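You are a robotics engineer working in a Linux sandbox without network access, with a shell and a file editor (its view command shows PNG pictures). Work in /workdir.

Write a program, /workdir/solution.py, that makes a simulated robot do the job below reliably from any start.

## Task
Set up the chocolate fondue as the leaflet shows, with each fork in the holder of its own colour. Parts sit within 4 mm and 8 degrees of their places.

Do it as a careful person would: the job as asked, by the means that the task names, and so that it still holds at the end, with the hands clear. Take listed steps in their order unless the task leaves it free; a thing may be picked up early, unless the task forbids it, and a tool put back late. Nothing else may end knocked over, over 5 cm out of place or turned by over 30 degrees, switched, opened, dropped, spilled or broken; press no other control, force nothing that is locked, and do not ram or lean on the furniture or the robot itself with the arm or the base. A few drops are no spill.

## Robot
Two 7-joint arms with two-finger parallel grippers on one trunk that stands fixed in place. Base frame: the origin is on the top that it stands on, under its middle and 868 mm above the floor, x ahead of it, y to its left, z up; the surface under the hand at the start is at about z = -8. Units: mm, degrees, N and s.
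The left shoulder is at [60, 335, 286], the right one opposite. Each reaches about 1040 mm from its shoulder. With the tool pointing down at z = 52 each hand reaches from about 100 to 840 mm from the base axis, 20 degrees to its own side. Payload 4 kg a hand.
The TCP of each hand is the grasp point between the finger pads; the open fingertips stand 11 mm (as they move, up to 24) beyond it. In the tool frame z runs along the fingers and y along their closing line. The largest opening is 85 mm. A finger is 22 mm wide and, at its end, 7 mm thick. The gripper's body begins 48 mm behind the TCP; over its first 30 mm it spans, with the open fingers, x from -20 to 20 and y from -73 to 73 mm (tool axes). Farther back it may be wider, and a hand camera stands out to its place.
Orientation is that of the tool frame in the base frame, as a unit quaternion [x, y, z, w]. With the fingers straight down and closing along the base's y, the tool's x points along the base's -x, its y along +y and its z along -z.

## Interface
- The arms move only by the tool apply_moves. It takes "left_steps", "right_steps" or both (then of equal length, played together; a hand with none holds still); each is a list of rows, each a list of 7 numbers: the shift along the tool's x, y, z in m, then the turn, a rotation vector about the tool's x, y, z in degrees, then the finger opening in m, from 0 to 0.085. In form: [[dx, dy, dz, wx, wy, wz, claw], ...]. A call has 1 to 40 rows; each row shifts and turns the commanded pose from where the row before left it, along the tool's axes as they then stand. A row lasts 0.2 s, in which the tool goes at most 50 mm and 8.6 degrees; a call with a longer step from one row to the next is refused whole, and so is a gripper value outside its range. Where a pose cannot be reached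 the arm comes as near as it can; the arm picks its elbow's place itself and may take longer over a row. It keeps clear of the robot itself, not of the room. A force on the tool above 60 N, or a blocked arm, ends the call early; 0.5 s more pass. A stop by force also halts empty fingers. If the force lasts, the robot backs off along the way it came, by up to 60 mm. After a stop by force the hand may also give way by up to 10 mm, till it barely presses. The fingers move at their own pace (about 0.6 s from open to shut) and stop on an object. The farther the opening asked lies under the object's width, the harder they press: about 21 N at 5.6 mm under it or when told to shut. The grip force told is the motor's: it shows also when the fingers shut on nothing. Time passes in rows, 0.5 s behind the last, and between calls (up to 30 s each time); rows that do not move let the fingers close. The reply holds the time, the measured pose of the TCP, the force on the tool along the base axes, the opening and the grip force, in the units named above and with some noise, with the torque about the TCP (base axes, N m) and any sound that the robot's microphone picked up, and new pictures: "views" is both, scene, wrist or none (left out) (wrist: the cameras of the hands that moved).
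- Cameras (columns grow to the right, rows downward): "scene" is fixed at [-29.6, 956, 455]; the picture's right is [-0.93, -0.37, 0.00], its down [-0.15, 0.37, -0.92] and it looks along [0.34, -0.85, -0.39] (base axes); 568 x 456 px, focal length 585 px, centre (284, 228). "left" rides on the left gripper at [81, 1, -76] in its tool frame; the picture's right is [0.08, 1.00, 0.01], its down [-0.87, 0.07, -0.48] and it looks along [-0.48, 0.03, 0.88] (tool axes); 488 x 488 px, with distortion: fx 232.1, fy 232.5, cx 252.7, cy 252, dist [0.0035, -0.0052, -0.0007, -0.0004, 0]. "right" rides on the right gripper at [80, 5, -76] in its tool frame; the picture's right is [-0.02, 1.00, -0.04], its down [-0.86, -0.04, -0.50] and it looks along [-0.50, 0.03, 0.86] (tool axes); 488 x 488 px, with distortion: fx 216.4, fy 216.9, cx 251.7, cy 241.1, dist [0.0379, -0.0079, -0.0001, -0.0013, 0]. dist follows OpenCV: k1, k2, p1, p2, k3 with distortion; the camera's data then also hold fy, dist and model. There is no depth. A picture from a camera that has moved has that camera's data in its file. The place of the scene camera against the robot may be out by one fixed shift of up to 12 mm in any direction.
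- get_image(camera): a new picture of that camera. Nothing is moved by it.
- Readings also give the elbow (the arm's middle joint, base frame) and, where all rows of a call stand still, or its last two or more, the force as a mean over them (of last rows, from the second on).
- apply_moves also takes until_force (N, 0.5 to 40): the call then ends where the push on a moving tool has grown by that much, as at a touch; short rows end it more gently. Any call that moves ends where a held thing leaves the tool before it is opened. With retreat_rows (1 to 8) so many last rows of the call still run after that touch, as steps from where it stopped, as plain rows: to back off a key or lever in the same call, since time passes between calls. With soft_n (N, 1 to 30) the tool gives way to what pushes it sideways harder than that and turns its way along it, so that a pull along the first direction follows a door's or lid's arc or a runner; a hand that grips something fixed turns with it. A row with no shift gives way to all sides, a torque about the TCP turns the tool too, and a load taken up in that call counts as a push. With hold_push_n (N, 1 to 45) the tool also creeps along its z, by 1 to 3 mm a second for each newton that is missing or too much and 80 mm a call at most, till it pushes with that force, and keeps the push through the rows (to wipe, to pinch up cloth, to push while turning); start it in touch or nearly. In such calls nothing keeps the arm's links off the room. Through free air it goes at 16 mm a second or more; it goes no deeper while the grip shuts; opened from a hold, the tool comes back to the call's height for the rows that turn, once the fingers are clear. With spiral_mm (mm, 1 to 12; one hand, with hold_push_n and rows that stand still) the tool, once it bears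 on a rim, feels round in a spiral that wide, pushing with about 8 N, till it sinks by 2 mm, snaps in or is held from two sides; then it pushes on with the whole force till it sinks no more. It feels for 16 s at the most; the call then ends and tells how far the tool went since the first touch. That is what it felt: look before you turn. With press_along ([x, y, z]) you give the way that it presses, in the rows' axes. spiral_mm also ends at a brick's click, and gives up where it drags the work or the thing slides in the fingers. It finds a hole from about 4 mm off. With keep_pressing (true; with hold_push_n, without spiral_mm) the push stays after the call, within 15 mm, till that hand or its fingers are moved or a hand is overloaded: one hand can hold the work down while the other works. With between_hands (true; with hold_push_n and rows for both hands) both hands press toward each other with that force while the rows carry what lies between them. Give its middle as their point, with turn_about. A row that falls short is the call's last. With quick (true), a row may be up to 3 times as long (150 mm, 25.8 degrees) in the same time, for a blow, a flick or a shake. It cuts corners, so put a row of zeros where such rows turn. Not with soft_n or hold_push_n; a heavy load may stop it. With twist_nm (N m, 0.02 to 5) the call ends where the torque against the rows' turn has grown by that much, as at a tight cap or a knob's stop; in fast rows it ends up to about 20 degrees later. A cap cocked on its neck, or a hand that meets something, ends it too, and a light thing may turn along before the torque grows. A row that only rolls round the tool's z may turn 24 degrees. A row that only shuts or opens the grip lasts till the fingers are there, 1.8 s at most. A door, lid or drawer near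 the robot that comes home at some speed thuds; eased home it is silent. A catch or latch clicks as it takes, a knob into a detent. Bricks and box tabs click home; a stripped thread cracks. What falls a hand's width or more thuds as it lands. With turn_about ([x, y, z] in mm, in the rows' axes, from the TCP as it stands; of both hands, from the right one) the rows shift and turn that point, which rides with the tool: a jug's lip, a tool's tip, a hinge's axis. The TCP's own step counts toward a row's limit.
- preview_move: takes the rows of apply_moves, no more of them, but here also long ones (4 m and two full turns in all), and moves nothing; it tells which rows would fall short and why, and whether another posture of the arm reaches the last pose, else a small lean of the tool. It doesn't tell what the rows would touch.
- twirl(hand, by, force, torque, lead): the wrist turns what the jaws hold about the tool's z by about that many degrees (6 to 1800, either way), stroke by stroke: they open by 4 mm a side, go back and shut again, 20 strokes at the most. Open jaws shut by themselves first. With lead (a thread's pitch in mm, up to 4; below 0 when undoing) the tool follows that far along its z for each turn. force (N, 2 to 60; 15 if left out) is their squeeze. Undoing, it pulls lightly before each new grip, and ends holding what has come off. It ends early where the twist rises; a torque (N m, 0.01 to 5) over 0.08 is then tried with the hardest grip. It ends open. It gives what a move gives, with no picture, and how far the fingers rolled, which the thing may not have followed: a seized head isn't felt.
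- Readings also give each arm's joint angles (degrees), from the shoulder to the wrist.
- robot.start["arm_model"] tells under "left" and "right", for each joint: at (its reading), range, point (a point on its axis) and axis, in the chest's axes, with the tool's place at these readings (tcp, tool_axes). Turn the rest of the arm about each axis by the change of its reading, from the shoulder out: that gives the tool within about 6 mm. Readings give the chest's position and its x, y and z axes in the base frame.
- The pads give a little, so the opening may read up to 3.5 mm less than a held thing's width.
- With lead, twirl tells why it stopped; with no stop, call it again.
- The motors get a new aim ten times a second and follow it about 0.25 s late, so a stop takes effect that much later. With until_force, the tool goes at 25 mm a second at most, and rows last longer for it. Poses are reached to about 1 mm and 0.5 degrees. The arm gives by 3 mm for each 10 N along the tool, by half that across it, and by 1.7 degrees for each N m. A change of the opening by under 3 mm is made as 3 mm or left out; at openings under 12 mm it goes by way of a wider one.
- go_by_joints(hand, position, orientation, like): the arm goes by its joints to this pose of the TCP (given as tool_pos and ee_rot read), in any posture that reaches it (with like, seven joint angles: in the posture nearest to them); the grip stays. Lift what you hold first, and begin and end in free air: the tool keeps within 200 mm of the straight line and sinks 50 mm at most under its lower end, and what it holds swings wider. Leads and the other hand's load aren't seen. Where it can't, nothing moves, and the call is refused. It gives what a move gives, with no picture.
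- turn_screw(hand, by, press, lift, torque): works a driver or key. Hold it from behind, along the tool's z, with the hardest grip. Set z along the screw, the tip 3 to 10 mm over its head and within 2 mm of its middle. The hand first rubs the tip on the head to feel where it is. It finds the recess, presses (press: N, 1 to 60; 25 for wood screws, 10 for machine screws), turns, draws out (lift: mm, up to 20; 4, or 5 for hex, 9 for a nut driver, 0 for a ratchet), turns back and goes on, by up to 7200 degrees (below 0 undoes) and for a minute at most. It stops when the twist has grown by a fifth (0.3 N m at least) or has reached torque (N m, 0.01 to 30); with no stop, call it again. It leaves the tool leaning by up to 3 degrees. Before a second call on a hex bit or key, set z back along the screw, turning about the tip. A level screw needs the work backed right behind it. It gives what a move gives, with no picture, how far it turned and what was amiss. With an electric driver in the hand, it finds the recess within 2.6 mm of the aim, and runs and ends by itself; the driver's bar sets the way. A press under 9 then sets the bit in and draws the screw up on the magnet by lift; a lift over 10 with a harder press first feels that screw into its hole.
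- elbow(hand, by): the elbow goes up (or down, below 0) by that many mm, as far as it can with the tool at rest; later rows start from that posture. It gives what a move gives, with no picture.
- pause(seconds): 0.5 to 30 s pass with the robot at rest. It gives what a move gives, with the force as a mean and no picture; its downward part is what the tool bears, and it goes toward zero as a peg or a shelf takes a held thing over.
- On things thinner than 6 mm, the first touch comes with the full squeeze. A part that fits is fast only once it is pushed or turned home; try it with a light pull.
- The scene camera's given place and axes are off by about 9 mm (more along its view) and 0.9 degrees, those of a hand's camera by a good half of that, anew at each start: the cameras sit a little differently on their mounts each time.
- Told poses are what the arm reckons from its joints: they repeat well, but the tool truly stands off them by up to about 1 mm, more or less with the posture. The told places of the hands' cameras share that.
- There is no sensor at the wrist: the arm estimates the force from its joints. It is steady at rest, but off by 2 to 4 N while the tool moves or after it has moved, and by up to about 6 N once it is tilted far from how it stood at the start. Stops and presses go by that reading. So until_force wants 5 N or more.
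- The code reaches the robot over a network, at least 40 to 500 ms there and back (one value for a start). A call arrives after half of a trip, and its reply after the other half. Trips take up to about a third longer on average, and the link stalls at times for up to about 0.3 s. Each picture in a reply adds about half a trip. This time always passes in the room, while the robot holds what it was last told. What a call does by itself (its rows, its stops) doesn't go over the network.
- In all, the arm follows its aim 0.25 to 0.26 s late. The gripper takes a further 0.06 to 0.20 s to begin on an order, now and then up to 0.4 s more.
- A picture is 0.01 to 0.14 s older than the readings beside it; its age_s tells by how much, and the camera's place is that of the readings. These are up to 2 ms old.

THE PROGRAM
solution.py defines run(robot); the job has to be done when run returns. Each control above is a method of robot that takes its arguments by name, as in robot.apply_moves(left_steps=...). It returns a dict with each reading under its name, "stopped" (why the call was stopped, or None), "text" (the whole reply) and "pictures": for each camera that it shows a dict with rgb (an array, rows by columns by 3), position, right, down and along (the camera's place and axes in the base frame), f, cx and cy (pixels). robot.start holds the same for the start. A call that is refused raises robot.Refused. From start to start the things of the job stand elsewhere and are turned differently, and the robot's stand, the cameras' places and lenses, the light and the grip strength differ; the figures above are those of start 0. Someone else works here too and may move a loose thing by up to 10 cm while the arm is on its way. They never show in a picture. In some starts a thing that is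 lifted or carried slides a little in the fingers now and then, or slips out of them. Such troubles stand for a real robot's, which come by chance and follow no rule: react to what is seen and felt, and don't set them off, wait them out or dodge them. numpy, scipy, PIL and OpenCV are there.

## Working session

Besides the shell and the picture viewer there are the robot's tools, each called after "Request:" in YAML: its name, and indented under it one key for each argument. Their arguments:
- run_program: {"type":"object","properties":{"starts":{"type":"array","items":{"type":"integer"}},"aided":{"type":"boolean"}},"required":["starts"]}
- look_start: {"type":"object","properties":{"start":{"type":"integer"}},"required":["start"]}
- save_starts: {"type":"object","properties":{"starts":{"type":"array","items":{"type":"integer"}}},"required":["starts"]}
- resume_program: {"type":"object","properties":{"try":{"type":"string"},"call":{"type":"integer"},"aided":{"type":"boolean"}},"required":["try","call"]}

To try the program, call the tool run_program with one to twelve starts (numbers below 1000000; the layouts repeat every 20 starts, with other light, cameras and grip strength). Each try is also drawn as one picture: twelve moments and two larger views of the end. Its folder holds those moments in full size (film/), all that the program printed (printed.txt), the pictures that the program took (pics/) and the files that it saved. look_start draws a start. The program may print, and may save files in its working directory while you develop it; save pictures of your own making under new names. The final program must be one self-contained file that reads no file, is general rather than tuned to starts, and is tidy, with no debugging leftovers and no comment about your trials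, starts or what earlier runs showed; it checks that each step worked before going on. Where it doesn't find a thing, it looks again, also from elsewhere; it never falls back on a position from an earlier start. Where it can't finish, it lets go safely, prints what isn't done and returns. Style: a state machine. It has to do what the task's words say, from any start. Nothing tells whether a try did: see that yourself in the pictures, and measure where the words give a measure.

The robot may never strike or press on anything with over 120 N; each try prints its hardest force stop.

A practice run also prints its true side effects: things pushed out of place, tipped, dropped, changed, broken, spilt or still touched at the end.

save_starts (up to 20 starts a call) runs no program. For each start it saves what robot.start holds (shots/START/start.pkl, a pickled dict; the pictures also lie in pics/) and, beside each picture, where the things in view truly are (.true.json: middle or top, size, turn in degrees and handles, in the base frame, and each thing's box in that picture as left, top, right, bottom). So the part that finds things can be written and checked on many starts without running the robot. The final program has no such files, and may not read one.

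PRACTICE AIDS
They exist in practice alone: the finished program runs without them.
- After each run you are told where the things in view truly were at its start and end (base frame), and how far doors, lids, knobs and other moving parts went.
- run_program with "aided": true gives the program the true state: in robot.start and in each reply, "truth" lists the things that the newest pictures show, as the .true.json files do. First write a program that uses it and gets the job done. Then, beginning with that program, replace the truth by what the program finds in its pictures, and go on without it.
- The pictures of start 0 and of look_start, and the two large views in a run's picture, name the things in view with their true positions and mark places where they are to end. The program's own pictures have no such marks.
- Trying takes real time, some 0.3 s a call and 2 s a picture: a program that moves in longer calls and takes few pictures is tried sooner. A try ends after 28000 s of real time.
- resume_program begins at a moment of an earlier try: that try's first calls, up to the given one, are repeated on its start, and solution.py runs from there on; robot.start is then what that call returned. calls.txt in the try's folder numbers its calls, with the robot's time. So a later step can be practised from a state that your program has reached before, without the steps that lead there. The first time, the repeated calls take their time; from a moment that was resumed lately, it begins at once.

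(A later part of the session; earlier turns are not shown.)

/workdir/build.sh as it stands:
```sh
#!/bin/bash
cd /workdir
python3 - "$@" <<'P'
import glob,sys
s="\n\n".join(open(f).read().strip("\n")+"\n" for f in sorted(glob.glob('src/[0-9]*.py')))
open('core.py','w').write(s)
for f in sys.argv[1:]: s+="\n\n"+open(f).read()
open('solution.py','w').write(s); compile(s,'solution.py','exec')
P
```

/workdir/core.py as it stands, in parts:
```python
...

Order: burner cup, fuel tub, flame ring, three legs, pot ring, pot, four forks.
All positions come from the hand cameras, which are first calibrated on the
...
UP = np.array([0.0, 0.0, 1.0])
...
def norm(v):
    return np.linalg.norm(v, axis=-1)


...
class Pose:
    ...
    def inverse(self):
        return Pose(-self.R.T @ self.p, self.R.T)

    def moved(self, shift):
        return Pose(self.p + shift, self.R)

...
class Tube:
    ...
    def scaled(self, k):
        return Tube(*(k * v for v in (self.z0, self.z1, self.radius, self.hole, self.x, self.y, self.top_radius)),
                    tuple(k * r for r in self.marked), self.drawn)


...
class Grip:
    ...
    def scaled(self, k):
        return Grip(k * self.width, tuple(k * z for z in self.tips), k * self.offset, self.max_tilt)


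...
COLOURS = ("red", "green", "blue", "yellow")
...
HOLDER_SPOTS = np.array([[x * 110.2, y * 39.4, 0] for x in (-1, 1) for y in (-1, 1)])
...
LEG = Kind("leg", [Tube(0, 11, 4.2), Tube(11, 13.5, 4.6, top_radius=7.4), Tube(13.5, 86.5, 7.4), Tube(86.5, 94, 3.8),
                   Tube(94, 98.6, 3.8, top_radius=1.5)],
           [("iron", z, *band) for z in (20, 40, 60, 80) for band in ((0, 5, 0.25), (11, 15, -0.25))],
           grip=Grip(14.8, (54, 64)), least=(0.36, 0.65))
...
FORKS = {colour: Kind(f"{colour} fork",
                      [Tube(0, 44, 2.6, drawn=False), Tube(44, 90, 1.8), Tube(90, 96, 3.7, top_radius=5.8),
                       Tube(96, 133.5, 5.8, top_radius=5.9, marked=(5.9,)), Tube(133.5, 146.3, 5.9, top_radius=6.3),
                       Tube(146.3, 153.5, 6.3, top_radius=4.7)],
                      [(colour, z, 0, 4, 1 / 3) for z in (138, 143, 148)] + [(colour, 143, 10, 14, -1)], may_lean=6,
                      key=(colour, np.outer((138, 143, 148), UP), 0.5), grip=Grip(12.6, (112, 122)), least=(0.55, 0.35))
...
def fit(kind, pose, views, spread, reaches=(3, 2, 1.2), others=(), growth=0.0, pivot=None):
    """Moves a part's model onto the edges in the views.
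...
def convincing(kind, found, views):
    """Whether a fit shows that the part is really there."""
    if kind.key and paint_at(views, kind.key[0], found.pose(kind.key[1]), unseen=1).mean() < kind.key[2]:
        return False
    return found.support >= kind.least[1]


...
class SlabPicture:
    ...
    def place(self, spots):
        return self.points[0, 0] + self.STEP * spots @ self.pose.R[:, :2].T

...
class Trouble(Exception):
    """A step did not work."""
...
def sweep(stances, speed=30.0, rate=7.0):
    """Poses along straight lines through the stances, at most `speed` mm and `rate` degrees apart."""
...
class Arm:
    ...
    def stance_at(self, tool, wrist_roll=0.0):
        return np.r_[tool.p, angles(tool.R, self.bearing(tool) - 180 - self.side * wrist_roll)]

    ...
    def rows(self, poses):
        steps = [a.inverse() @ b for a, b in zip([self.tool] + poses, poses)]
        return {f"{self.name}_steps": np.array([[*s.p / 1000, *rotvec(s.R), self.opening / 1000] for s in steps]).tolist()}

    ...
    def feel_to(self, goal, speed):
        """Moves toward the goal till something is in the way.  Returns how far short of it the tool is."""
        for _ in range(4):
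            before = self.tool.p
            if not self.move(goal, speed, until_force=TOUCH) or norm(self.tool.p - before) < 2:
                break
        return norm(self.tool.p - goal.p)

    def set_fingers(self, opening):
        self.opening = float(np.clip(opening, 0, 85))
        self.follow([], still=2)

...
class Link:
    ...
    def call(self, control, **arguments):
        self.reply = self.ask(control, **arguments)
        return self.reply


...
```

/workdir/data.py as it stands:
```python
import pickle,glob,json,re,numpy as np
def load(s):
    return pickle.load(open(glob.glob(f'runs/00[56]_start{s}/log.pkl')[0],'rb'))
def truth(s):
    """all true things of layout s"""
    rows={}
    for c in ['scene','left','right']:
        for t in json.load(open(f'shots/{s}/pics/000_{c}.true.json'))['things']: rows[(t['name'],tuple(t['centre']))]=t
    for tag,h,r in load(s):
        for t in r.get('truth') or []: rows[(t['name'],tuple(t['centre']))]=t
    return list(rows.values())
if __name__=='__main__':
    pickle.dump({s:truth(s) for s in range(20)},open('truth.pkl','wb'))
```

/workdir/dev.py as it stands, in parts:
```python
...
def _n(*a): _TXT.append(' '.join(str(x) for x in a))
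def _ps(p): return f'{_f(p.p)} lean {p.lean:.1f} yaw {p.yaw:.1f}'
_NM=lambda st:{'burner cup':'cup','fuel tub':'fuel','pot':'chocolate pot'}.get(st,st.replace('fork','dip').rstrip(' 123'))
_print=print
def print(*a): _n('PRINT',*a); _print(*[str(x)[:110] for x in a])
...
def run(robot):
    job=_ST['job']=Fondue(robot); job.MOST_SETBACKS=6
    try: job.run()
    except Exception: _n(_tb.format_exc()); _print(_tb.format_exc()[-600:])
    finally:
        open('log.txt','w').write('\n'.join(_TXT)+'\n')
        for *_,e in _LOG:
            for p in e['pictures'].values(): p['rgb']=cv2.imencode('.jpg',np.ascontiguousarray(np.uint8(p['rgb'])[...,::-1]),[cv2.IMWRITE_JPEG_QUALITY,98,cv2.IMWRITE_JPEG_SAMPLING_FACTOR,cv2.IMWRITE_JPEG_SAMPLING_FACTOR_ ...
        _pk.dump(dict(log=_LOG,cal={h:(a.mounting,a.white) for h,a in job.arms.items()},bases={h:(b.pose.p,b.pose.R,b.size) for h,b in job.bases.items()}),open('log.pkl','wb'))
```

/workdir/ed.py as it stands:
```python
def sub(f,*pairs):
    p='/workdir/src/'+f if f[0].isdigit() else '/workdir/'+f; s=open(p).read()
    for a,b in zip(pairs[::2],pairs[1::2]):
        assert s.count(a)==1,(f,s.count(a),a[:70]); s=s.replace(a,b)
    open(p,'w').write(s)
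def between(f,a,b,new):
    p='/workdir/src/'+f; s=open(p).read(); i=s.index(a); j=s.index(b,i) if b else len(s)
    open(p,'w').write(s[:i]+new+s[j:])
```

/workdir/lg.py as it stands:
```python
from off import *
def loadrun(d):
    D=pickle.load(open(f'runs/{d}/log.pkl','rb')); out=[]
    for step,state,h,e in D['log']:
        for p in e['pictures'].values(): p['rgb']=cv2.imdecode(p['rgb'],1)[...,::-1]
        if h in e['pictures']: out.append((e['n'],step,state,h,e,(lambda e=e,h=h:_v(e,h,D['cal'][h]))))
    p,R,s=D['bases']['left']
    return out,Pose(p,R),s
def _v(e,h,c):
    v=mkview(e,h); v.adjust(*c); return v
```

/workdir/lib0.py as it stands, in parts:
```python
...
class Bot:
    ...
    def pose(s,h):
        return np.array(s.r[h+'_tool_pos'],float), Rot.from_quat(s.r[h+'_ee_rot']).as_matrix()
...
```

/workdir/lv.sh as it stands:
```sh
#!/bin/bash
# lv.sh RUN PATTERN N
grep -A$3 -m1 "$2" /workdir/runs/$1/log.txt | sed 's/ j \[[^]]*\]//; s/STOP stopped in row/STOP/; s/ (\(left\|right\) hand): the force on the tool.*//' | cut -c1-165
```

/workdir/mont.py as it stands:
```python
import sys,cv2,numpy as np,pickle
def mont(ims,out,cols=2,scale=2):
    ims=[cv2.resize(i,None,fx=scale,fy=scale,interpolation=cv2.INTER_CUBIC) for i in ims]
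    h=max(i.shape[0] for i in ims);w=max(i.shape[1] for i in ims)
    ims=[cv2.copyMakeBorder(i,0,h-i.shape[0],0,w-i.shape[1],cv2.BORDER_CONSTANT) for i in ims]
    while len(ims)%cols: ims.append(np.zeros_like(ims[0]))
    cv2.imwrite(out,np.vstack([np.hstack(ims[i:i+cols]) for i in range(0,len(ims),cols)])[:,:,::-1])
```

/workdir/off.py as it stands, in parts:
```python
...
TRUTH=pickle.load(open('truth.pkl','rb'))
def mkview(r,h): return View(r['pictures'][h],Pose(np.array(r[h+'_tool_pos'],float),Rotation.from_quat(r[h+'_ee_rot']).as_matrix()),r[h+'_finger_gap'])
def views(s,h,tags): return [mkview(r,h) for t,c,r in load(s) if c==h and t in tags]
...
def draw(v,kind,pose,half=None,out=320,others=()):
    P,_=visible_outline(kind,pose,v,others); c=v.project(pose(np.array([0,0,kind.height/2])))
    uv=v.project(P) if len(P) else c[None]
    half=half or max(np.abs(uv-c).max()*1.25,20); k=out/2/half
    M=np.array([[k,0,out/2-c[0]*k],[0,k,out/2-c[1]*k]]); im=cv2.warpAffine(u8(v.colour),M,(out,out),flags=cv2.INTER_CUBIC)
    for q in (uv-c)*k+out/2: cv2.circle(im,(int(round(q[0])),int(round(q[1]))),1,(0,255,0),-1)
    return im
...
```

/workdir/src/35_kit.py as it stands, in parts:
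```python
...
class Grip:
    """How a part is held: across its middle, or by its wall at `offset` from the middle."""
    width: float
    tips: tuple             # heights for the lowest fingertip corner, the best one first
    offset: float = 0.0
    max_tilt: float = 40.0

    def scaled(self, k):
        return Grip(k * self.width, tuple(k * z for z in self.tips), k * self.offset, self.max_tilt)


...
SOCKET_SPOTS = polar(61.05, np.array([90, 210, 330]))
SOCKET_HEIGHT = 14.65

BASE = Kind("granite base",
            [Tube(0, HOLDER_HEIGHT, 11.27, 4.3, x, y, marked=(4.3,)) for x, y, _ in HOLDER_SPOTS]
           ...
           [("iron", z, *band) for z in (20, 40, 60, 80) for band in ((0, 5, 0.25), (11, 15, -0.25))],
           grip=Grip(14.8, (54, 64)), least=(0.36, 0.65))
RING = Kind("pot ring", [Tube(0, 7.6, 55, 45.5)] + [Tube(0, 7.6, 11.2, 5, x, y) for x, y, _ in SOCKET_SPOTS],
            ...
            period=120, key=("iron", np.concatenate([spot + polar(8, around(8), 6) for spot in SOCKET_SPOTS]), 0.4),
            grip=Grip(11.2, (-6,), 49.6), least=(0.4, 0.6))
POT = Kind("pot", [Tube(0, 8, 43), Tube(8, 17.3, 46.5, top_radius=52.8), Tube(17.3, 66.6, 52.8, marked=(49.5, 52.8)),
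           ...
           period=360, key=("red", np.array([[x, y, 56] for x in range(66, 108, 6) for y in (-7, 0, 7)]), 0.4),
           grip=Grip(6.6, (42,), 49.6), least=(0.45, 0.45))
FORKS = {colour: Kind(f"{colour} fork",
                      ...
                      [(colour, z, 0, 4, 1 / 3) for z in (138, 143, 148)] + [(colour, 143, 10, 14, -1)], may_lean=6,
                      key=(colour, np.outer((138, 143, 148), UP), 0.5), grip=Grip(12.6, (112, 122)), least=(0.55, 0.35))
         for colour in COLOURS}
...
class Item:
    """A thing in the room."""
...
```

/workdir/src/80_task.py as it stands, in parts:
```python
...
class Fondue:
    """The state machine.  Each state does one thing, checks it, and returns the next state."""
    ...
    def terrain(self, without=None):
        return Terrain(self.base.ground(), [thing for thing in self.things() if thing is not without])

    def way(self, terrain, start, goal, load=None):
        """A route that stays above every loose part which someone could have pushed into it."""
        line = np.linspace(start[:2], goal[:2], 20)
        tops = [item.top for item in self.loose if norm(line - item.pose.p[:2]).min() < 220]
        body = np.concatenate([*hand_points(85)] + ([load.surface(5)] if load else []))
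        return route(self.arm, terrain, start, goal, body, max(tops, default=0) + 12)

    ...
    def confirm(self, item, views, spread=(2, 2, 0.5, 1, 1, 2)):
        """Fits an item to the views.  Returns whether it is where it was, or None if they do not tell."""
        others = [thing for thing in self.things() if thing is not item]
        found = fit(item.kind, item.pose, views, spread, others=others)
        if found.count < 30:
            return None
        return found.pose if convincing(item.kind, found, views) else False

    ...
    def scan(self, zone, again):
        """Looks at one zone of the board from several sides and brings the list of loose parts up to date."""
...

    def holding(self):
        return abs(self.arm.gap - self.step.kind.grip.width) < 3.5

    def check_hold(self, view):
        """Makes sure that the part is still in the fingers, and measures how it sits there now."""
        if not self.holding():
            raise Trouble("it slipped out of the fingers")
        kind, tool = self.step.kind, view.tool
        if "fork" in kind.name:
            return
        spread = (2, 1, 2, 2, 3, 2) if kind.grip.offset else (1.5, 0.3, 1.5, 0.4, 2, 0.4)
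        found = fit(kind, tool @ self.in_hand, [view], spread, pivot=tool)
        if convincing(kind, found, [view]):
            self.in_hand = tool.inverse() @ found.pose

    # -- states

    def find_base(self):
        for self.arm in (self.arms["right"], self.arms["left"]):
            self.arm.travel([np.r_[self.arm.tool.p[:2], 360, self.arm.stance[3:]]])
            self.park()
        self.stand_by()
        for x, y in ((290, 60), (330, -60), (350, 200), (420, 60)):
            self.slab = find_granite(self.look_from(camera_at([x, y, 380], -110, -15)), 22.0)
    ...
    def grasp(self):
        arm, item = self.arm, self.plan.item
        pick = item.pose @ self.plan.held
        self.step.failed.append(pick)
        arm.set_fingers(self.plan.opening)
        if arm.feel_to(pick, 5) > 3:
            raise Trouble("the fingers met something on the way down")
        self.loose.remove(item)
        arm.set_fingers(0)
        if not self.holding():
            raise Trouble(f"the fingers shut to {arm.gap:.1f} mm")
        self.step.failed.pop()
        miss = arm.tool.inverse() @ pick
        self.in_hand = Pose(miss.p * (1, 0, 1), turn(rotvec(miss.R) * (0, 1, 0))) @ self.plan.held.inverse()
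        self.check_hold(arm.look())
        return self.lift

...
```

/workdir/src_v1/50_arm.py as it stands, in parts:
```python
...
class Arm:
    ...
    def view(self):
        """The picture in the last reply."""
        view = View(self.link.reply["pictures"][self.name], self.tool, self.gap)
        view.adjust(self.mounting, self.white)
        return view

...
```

```bash
cd /workdir && ./lv.sh 014_start3 "== leg 1 approach" 12; echo; ./lv.sh 014_start17 "== yellow fork approach" 14; echo; ./lv.sh 014_start13 "plan leg 1" 42; cat t12.py
```

```text
== leg 1 approach t=352.3
  #133 r ap 35 p [375.2 200.7 177.9] a [-225.1 -0.2 0.4] F [1.0 -1.7 1.2] gap 70.7  
  #134 r ap 1 p [375.1 200.7 178.1] a [-225.0 -0.2 0.4] F [0.9 -1.8 1.1] gap 70.7  PIC
     TRUE iron leg [375.0, 201.0, 52.0] z [4.0, 99.0] tilt 0 yaw -176.0
   fit leg v1 sup 0.99 n 68 ok 1 d [-0.8 1.1 -0.1] rot [0.9 0.7 -0.0] -> [373.8 201.6 5.5] lean 0.7 yaw -0.0
   fit leg v1 sup 0.93 n 82 ok 1 d [-1.1 1.0 -0.1] rot [0.5 0.5 0.0] -> [315.0 218.1 4.8] lean 0.4 yaw -0.0
   fit leg v1 sup 0.81 n 54 ok 1 d [-1.1 0.1 0.0] rot [0.0 -0.3 0.0] -> [289.5 194.8 5.5] lean 0.4 yaw -0.0
   fit pot ring v1 sup 0.83 n 166 ok 0 d [-0.5 0.5 0.0] rot [0.1 -0.1 0.1] -> [336.0 307.4 15.6] lean 0.3 yaw 23.6
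PRINT leg 1: the pot ring is not where it was
== leg 1 recover t=367.4
  #135 r ap 2 p [375.1 200.7 178.0] a [-225.0 -0.2 0.4] F [0.9 -1.7 1.0] gap 78.8  
  #136 r ap 7 until p [375.0 200.5 239.3] a [-225.0 -0.1 0.3] F [0.8 0.3 -1.7] gap 78.8  
== leg 1 search t=373.0

== yellow fork approach t=569.7
  #269 l ap 25 p [232.0 -279.7 212.0] a [-285.0 -0.3 -0.0] F [1.8 -3.8 2.8] gap 69.9  
  #270 l ap 1 p [232.1 -279.5 212.4] a [-285.0 -0.3 -0.0] F [1.9 -3.7 2.8] gap 69.9  PIC
     TRUE yellow dipping fork [231.0, -280.0, 82.0] z [7.0, 156.0] tilt 0 yaw -91.0
   fit yellow fork v1 sup 0.91 n 95 ok 0 d [0.5 0.3 0.0] rot [0.3 -0.2 -0.0] -> [232.0 -279.6 6.3] lean 0.2 yaw 0.0
   fit green fork v1 sup 0.85 n 96 ok 1 d [0.2 0.3 0.1] rot [0.0 0.3 -0.0] -> [234.9 -105.5 6.3] lean 0.5 yaw 0.0
   fit blue fork v1 sup 0.86 n 83 ok 1 d [0.2 0.7 -0.1] rot [0.1 0.1 -0.0] -> [241.3 -234.0 5.9] lean 2.7 yaw 0.0
PRINT yellow fork: the yellow fork is not where it was
== yellow fork recover t=576.5
  #271 l ap 2 p [232.2 -279.5 212.4] a [-285.0 -0.3 -0.0] F [1.9 -3.7 2.7] gap 78.0  
  #272 l ap 7 until p [231.6 -279.5 272.2] a [-285.0 -0.3 -0.0] F [-0.2 -0.9 1.0] gap 78.0  
== yellow fork search t=580.9
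  loose green fork [234.7 -105.8 6.3] lean 0.2 yaw 0.0
  loose blue fork [241.1 -234.6 6.0] lean 2.8 yaw 0.1
  loose yellow fork [231.5 -279.9 6.4] lean 0.2 yaw -0.1

  plan leg 1 right [15 0 -0] held [15 0 0] open 38 cost 9.1 place [273.8 23.5 25.4] lean 0.0 yaw -88.0
== leg 1 approach t=320.9
  #139 r ap 39 p [362.5 227.6 179.3] a [14.8 -0.1 -0.1] F [0.8 0.4 -0.6] gap 70.4  
  #140 r ap 1 p [362.5 227.5 179.4] a [14.7 -0.1 -0.1] F [0.7 0.3 -0.4] gap 70.4  PIC
     TRUE iron leg [363.0, 227.0, 56.0] z [8.0, 104.0] tilt 0 yaw 130.0
   fit leg v1 sup 0.96 n 76 ok 1 d [1.4 -0.2 -0.0] rot [0.3 0.0 -0.0] -> [424.9 237.6 8.2] lean 0.3 yaw 0.0
   fit leg v1 sup 0.95 n 74 ok 1 d [1.1 -0.7 -0.1] rot [-0.0 -0.2 0.0] -> [364.2 226.7 9.3] lean 0.4 yaw 0.0
   fit leg v1 sup 1.00 n 20 ok 1 d [0.5 0.1 -0.0] rot [0.8 -0.5 0.0] -> [305.8 226.4 10.2] lean 0.5 yaw 0.0
   fit pot ring v1 sup 0.99 n 186 ok 1 d [1.1 -0.5 -0.2] rot [-0.2 -0.0 -0.2] -> [347.3 380.1 18.9] lean 0.1 yaw -42.2
  #141 r ap 9 until p [363.4 227.4 103.2] a [15.2 -0.1 -0.1] F [4.0 0.8 0.4] gap 70.4  
  #142 r ap 1 p [363.4 227.6 103.7] a [15.2 -0.1 -0.1] F [3.9 0.8 0.4] gap 70.4  PIC
     TRUE iron leg [363.0, 227.0, 56.0] z [8.0, 104.0] tilt 0 yaw 130.0
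   fit leg v2 sup 0.80 n 152 ok 1 d [0.8 -0.2 -0.0] rot [0.1 -0.1 0.0] -> [363.9 227.1 9.4] lean 0.2 yaw 0.0
== leg 1 grasp t=341.0
  #143 r ap 2 p [363.3 227.6 103.7] a [15.2 0.5 -0.1] F [2.9 1.3 1.4] gap 38.4  
  #144 r ap 5 until p [363.7 227.6 85.7] a [15.3 0.1 0.2] F [1.6 1.0 -1.0] gap 38.4  
  #145 r ap 2 p [363.8 227.4 85.9] a [15.3 0.1 -0.0] F [1.7 0.1 -0.6] gap 14.4  
  #146 r ap 1 p [363.7 227.5 85.9] a [15.3 0.1 0.1] F [1.8 0.1 -0.6] gap 14.4  PIC
     TRUE iron leg [363.0, 227.0, 56.0] z [8.0, 104.0] tilt 0 yaw 130.0
   fit leg v1 sup 0.84 n 44 ok 1 d [0.7 -0.3 0.3] rot [-0.3 -0.3 -0.0] -> [364.4 227.3 9.8] lean 0.6 yaw 0.3
== leg 1 lift t=346.6
  #147 r ap 8 p [363.0 227.5 135.6] a [15.3 0.1 0.2] F [-0.1 0.8 -1.3] gap 14.4  
  #148 r ap 1 p [363.1 227.4 135.6] a [15.3 0.1 0.2] F [0.0 0.8 -1.3] gap 14.4  PIC
     TRUE iron leg [362.0, 228.0, 89.0] z [41.0, 137.0] tilt 0 yaw 134.0
   fit leg v1 sup 0.53 n 43 ok 0 d [0.9 0.6 0.5] rot [0.3 -0.4 -0.0] -> [364.7 227.9 59.9] lean 0.9 yaw 0.3
== leg 1 carry t=349.9
  #149 r ap 24 p [273.5 23.7 141.9] a [-73.0 -0.4 0.3] F [0.2 -0.1 -0.6] gap 14.4  
  #150 r ap 1 p [273.6 23.6 142.0] a [-73.0 -0.4 0.3] F [0.1 -0.2 -0.7] gap 14.4  PIC
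     TRUE iron leg [273.0, 24.0, 96.0] z [48.0, 144.0] tilt 1 yaw 45.0
   fit leg v1 sup 0.56 n 45 ok 0 d [0.4 -0.1 -0.6] rot [-0.3 -0.3 -0.0] -> [273.9 23.5 65.3] lean 0.4 yaw -88.0
   base seen ('[-0.05 0.24 -0.18]', 0.0)
== leg 1 seat t=356.5
  #151 r ap 4 until p [273.8 23.0 120.8] a [-73.0 -0.4 0.3] F [1.1 0.9 0.2] gap 14.4  
  #152 r ap 14 until p [274.1 23.4 119.2] a [-73.0 -0.4 0.3] F [0.9 0.3 1.1] gap 14.4 STOP 4
  #153 r ap 1 p [274.1 23.4 119.2] a [-73.2 -0.3 0.2] F [0.9 0.3 1.2] gap 14.4  PIC
     TRUE iron leg [274.0, 24.0, 73.0] z [25.0, 121.0] tilt 0 yaw 46.0
   fit leg v1 sup 0.49 n 43 ok 0 d [0.6 -0.1 -0.2] rot [-0.0 -0.3 0.0] -> [274.5 23.2 42.9] lean 0.3 yaw -88.2
  #154 r ap 2 until p [274.1 23.3 124.7] a [-73.2 -0.4 0.3] F [0.9 0.7 -2.3] gap 14.4  
  #155 r ap 2 until p [274.0 23.8 120.7] a [-73.2 -0.4 0.3] F [1.7 0.9 -2.8] gap 14.4  
  #156 r ap 14 until p [273.7 23.8 119.4] a [-73.0 -0.4 0.3] F [0.6 0.3 -1.7] gap 14.4 STOP 4
  #157 r ap 1 p [273.7 23.8 119.4] a [-73.0 -0.4 0.3] F [0.6 0.3 -1.8] gap 14.4  PIC
     TRUE iron leg [274.0, 24.0, 73.0] z [25.0, 121.0] tilt 0 yaw 46.0
   fit leg v1 sup 0.45 n 44 ok 0 d [0.4 0.6 -0.3] rot [0.3 -0.2 0.0] -> [274.0 24.4 43.0] lean 0.4 yaw -88.0
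from lg import *
import sys
for d in sys.argv[1:]:
    V,b,s=loadrun(d)
    for c in COLOURS:
        o=[]
        for n,step,state,h,e,v in V:
            if step==c+' fork' and state in('grasp','lift','carry','seat','verify'):
                t=[t for t in e['truth'] if t['name'].startswith(c+' dip')]
                if t: o.append(f"{state[0]}{n}:{t[0]['tilt']}"); hh=h; last=t[0]
        l=b.inverse()(np.array(last['centre']))
        print(d,c,hh,' '.join(o),(np.abs(l[:2])-np.abs(HOLDER_SPOTS[0,:2])*s).round(1),'yaw',last['yaw'],last['size'])
```

```bash
cd /workdir && cat > rep.py <<'E'
"""rep.py RUN..: slides, slips, final offsets"""
from off import *
import sys,glob
NM=lambda st:{'burner cup':'cup','fuel tub':'fuel','pot':'chocolate pot'}.get(st,st.replace('fork','dip').rstrip(' 123'))
for d in sorted(sum((glob.glob(f'runs/{a}*') for a in sys.argv[1:]),[])):
    D=pickle.load(open(d+'/log.pkl','rb')); p,R,s=D['bases']['left']; b=Pose(p,R); ref=None; o=[]; last={}; lastc=None
    for step,state,h,e in D['log']:
        tool=Pose(np.array(e[h+'_tool_pos']),Rotation.from_quat(e[h+'_ee_rot']).as_matrix())
        if e['stopped'] and 'left the tool' in e['stopped']: o.append(f"SLIP {step}/{state}#{e['n']} z{tool.p[2]:.0f}"); ref=None
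        if not e['pictures']: continue
        for t in e.get('truth') or []: last[t['name']]=t
        T=[t for t in e.get('truth') or [] if step and NM(step) in t['name'] and 'centre' in t]
        if not T: continue
        t=min(T,key=lambda t:norm(tool.p-t['centre'])); c=tool.inverse()(t['centre'])
        if state=='grasp': ref=c
        elif state in('lift','carry','seat') and ref is not None and norm(c-ref)>2.5: o.append(f"slide {step}/{state}#{e['n']} {(c-ref).round().astype(int)} tilt{t['tilt']}"); ref=c
    f=[]
    for c in COLOURS:
        t=last.get(c+' dipping fork')
        if t:
            l=b.inverse()(np.array(t['centre'])); f.append(f"{norm(np.abs(l[:2])-np.abs(HOLDER_SPOTS[0,:2])*s):.1f}/{t['tilt']}")
    print(d[5:],'forks',' '.join(f),'|','; '.join(o))
E
python3 rep.py 011 014; ./lv.sh 014_start5 "== red fork carry" 24
```

```text
011_start0 forks 4.0/3 3.8/2 5.7/6 9.6/6 | SLIP pot ring/lift#230 z69; slide yellow fork/seat#373 [-2 -1 -2] tilt6
011_start1 forks 144.5/0 86.7/0 202.5/0 260.6/0 | 
011_start2 forks 1.5/0 1.7/0 1.3/0 5.2/5 | SLIP burner cup/lift#77 z81; SLIP leg 3/lift#222 z131; SLIP leg 3/carry#248 z162; slide pot ring/carry#297 [-1  0  4] tilt7; slide pot ring/seat#301 [ 1  0 -3] tilt0
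011_start8 forks 5.9/5 3.5/3 3.4/3 1.9/0 | 
014_start1 forks 2.8/2 2.6/2 3.2/2 2.6/2 | SLIP pot ring/carry#242 z161
014_start13 forks 142.8/0 86.2/0 200.6/0 271.5/0 | slide fuel tub/seat#108 [-1 -2  1] tilt0; slide leg 1/lift#148 [ 0  1 17] tilt0; slide leg 1/seat#187 [-2 -1  0] tilt2; slide leg 1/seat#206 [2 1 0] tilt2; slide leg 1/seat#256 [-2 -2  0] tilt2; slide leg 1/seat#280 [3 1 0] tilt2; slide leg 1/seat#303 [-3  0  0] tilt2
014_start14 forks 2.5/3 3.1/2 3.6/2 1.7/0 | 
014_start17 forks 3.3/2 86.0/0 209.7/3 259.2/0 | 
014_start3 forks 141.0/0 84.4/0 197.8/0 253.7/0 | 
014_start4 forks 2.3/2 4.4/3 3.9/2 3.9/3 | 
014_start5 forks 3.0/2 5.1/5 3.1/2 3.4/2 | 
014_start6 forks 3.4/2 3.1/2 2.7/2 2.7/2 | 
014_start7 forks 2.7/2 4.5/4 2.0/2 3.3/2 | 
014_start9 forks 4.9/5 2.1/2 3.9/3 3.3/2 | 
== red fork carry t=658.4
  #252 l ap 25 p [344.0 75.1 212.0] a [-328.2 0.2 -0.1] F [0.8 1.2 -0.3] gap 12.2  
  #253 l ap 1 p [344.0 75.0 212.0] a [-328.2 0.1 -0.0] F [0.9 1.3 -0.3] gap 12.2  PIC
     TRUE red dipping fork [344.0, 75.0, 154.0] z [81.0, 227.0] tilt 0 yaw -132.0
   base seen ('[-0.02 0.18 -0.21]', -0.01)
== red fork seat t=666.2
  #254 l ap 3 until p [344.6 74.3 192.1] a [-328.3 0.1 -0.0] F [1.0 1.8 -0.4] gap 12.2  
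  #255 l ap 25 until p [344.4 74.2 150.0] a [-328.3 0.1 -0.0] F [0.2 0.9 0.6] gap 12.2 STOP 25
  #256 l ap 4 until p [344.5 73.9 150.0] a [-328.2 0.1 -0.0] F [-0.6 0.5 -1.2] gap 12.2 STOP 4
  #257 l ap 1 p [344.5 73.9 150.0] a [-328.2 0.1 -0.0] F [-0.5 0.5 -1.2] gap 12.2  PIC
     TRUE red dipping fork [344.0, 74.0, 92.0] z [19.0, 165.0] tilt 0 yaw -132.0
  part rel target [0.4 -0.7 -0.2] lean 0.1 yaw 0.1
== red fork prop t=677.5
  #258 l ap 3 p [342.4 78.0 151.0] a [-328.3 -0.0 -1.4] F [0.9 -1.0 -1.0] gap 12.2  
== red fork release t=679.4
  #259 l ap 2 p [341.9 79.0 150.8] a [-328.3 0.0 -0.8] F [0.0 0.5 -0.7] gap 24.3  
  #260 l ap 12 until p [341.0 79.3 256.3] a [-328.2 -0.0 -0.9] F [-1.8 1.1 -2.8] gap 24.3  
== red fork verify t=686.6
  #261 l ap 2 p [340.9 79.3 255.9] a [-328.3 -0.0 -0.9] F [-1.7 1.1 -2.8] gap 70.4  
  #262 l ap 1 p [340.9 79.3 255.9] a [-328.3 -0.0 -0.9] F [-1.7 1.1 -2.8] gap 70.4  PIC
     TRUE red dipping fork [343.0, 77.0, 92.0] z [19.0, 165.0] tilt 2 yaw -133.0
   fit red fork v1 sup 0.35 n 93 ok 0 d [-0.0 -0.8 0.1] rot [0.2 -0.2 0.1] -> [344.4 73.6 19.1] lean 0.2 yaw -35.7
PRINT red fork: it does not sit in its place
== red fork recover t=689.8
  #263 l ap 2 p [340.9 79.3 255.9] a [-328.2 -0.0 -0.9] F [-1.7 1.0 -2.7] gap 78.4  
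```

```bash
cd /workdir; cat > t17.py <<'E'
from lg import *
ims=[]
for run,ns in (('014_start13',(146,148,150,153)),('014_start5',(249,251,253,257))):
  L,b,s=loadrun(run)
  for n,step,state,h,e,mk in L:
    if n in ns:
        v=mk(); K=(LEG if 'leg' in step else FORKS[step.split()[0]]).scaled(s); P=v.tool@Pose(*e['in_hand'])
        F=[fit(K,P.moved(-d*UP),[v],(1,.3,1.5,.3,.5,.3),(2,1.2),pivot=v.tool) for d in range(-3,37,3)]
        print(n,state,' '.join(f'{P.p[2]-f.pose.p[2]:.0f}:{f.support:.2f}/{f.count}' for f in F))
        f=max(F,key=lambda f:f.support); ims.append(draw(v,K,f.pose,half=60,out=400))
mont(ims,'v/a.png',4,1)
E
python3 t17.py
```

```text
146 grasp -2:0.77/44 -0:0.86/44 3:0.82/45 6:0.80/46 9:0.61/49 12:0.60/48 15:0.47/49 18:0.57/51 21:0.48/54 25:0.50/54 26:0.44/54 30:0.55/55 33:0.44/57 36:0.37/59
148 lift -4:0.60/43 -1:0.63/43 4:0.59/44 6:0.67/46 10:0.75/48 12:0.73/48 16:0.90/49 17:0.88/50 21:0.77/52 24:0.87/52 26:0.86/51 30:0.65/54 33:0.59/56 37:0.56/59
150 carry -4:0.51/43 1:0.57/44 3:0.48/44 6:0.50/46 9:0.48/50 13:0.62/50 17:0.94/50 18:0.94/50 22:0.83/52 24:0.81/52 28:0.74/53 30:0.83/54 33:0.75/56 36:0.78/58
153 seat -3:0.49/43 0:0.59/44 3:0.66/44 6:0.57/47 9:0.59/49 13:0.65/49 16:0.96/47 17:0.91/47 21:0.73/52 25:0.87/52 27:0.83/54 30:0.78/54 33:0.59/56 36:0.71/59
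249 grasp -3:0.81/36 0:0.86/37 1:0.76/37 7:0.69/45 9:0.53/47 12:0.51/47 14:0.45/49 18:0.44/52 21:0.48/54 24:0.37/57 28:0.29/59 29:0.34/59 33:0.19/62 36:0.28/65
251 lift -3:0.80/35 0:0.95/39 2:0.87/39 6:0.64/44 9:0.44/45 12:0.39/49 14:0.43/49 19:0.49/53 20:0.51/53 24:0.39/57 27:0.29/59 30:0.36/59 33:0.38/60 36:0.42/67
253 carry -3:0.81/36 0:0.92/37 2:0.81/42 7:0.59/46 9:0.41/46 12:0.65/49 15:0.65/51 19:0.59/54 21:0.47/55 24:0.42/55 27:0.43/58 30:0.45/60 33:0.32/62 36:0.35/66
257 seat -3:0.77/35 1:0.97/39 1:0.97/39 6:0.59/44 8:0.54/46 12:0.48/48 16:0.48/50 18:0.40/52 21:0.44/55 24:0.41/56 27:0.43/58 30:0.37/60 33:0.34/62 36:0.39/66
```

View /workdir/v/a.png

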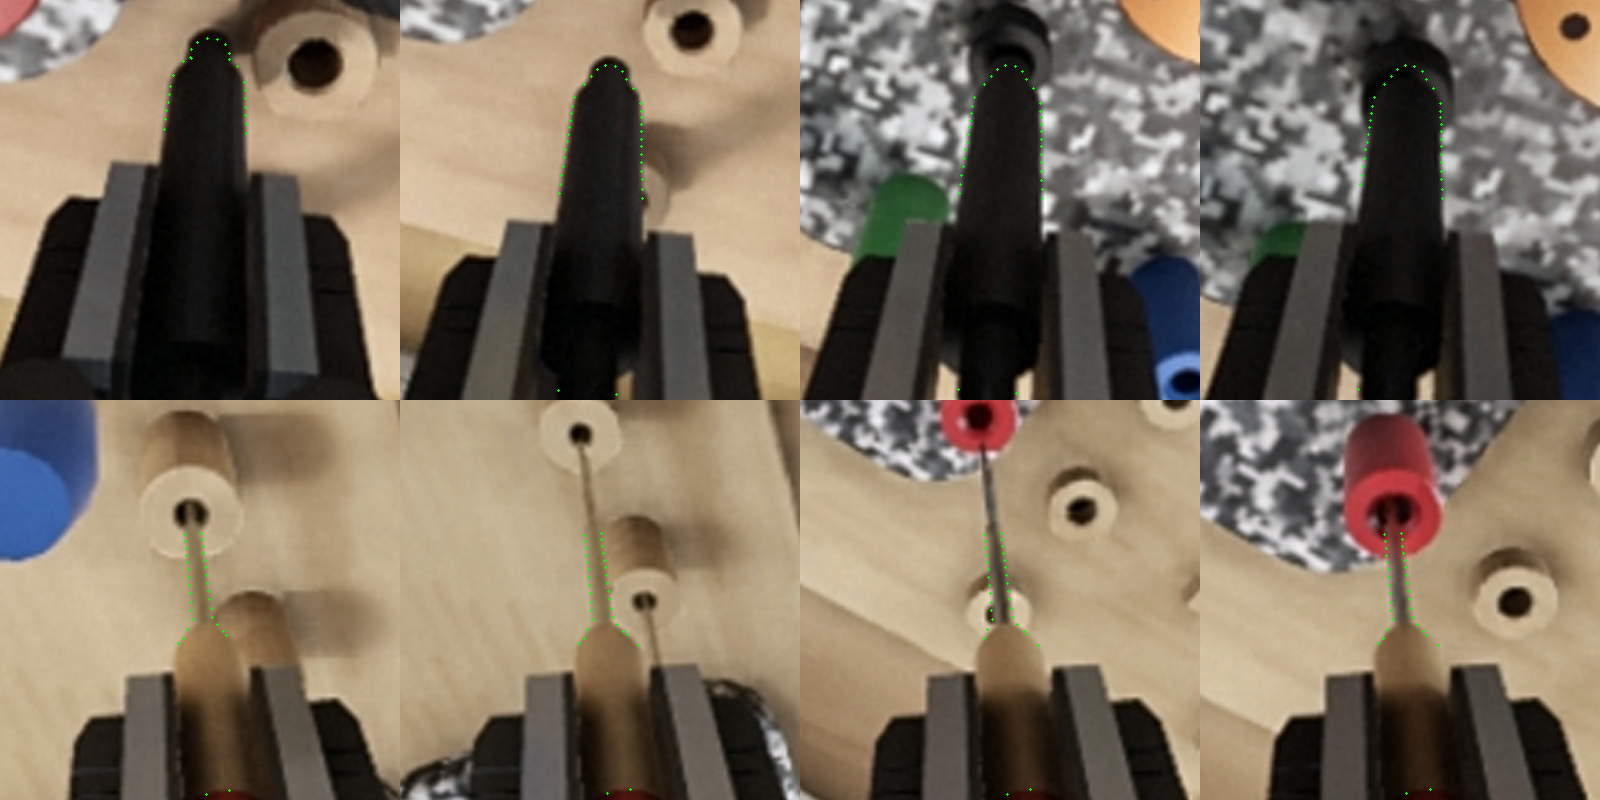

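```bash
cd /workdir && python3 - <<'E'
from ed import *
between('80_task.py','    def holding(self):','    # -- states','''    def holding(self):
        return 0.3 * self.step.kind.grip.width < self.arm.gap < self.step.kind.grip.width + 3.5

    def check_hold(self, view):
        """Makes sure that the part is still in the fingers, and measures how it sits there now."""
        if not self.holding():
            raise Trouble("it slipped out of the fingers")
        kind, tool = self.step.kind, view.tool
        fits = (fit(kind, (tool @ self.grasped).moved(-drop * UP), [view], kind.grip.play, pivot=tool)
                for drop in range(0, 37, 3))
        found = next(fits)
        if found.support < 0.78:
            slid = max(fits, key=lambda other: other.support)
            if slid.support > found.support + 0.15:
                found, self.grasped = slid, tool.inverse() @ slid.pose
        if found.support >= kind.least[1]:
            self.in_hand = tool.inverse() @ found.pose

''')
sub('80_task.py','        self.in_hand = Pose(miss.p','        self.in_hand = self.grasped = Pose(miss.p',
"return found.pose if convincing(item.kind, found, views) else False","return found.pose if found.support > 0.72 or convincing(item.kind, found, views) else False")
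sub('35_kit.py','''    max_tilt: float = 40.0
''','''    max_tilt: float = 40.0
    play: tuple = (1.5, 0.3, 1.5, 0.4, 2, 0.4)      # how much it may settle in the fingers, along and about the tool's axes
''','Grip(k * self.width, tuple(k * z for z in self.tips), k * self.offset, self.max_tilt)','replace(self, width=k * self.width, tips=tuple(k * z for z in self.tips), offset=k * self.offset)',
'Grip(14.8, (54, 64))','Grip(14.8, (54, 64), play=ROD_PLAY)','Grip(12.6, (112, 122))','Grip(12.6, (112, 122), play=ROD_PLAY)',
'Grip(11.2, (-6,), 49.6)','Grip(11.2, (-6,), 49.6, play=WALL_PLAY)','Grip(6.6, (42,), 49.6)','Grip(6.6, (42,), 49.6, play=WALL_PLAY)',
'SOCKET_HEIGHT = 14.65\n','SOCKET_HEIGHT = 14.65\nROD_PLAY, WALL_PLAY = (0.2, 0.2, 1, 0.15, 0.15, 0.1), (2, 1, 2, 2, 3, 2)\n')
E
cat > exp3.py <<'E'
# drop every part somewhere on its way, and scan
def _carry(self):
    arm=self.arm; rng=_ST['rng']
    goal = self.plan.place.moved((self.step.entry + 25) * UP) @ self.in_hand.inverse()
    poses=sweep([arm.stance]+self.way(self.terrain(), arm.stance, arm.stance_at(goal), Item(self.step.kind, self.in_hand)))[:40]
    k=int(rng.integers(1,max(2,int(len(poses)*0.7)))); rows=arm.rows(poses[:k+4])
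    for r in list(rows.values())[0][k:]: r[6]=min(arm.gap+14,85)/1000
    self.link.call('apply_moves',**rows,views='none'); _n('DROP',self.step.name,k,len(poses))
    arm.set_fingers(80); self.in_hand=None; self.step.placed=Item(self.step.kind,Pose(np.array([700.,700,-200])))
    return self.choose
def _skip(self):
    self.arm.set_fingers(max(self.arm.opening,self.arm.gap+8)); self.arm.feel_to(self.arm.tool.moved(60*UP),10); self.in_hand=None
    self.step.placed=Item(self.step.kind,Pose(np.array([700.,700,-200]))); return self.choose
def _fin(self):
    _ST['state']='search'; self.loose=[]
    for z in ('right','middle','left'):
        _ST['step']=z; self.scan(z,0)
_ls=leaflet_steps
def leaflet_steps(b):
    s=_ls(b); return s[3:6]+s[:3]+s[6:7]+s[8:]+s[7:8]
Fondue.carry=_carry; Fondue.search=_skip; Fondue.recover=_skip; Fondue.finish=_fin
_run=run
def run(robot):
    _ST['rng']=np.random.default_rng(int(robot.start['left_tool_pos'][0]*10)); _run(robot)
E
sed -i 's/job.MOST_SETBACKS=6/job.MOST_SETBACKS=10/' dev.py; ./build.sh dev.py exp3.py
```

```text
(no output)
```

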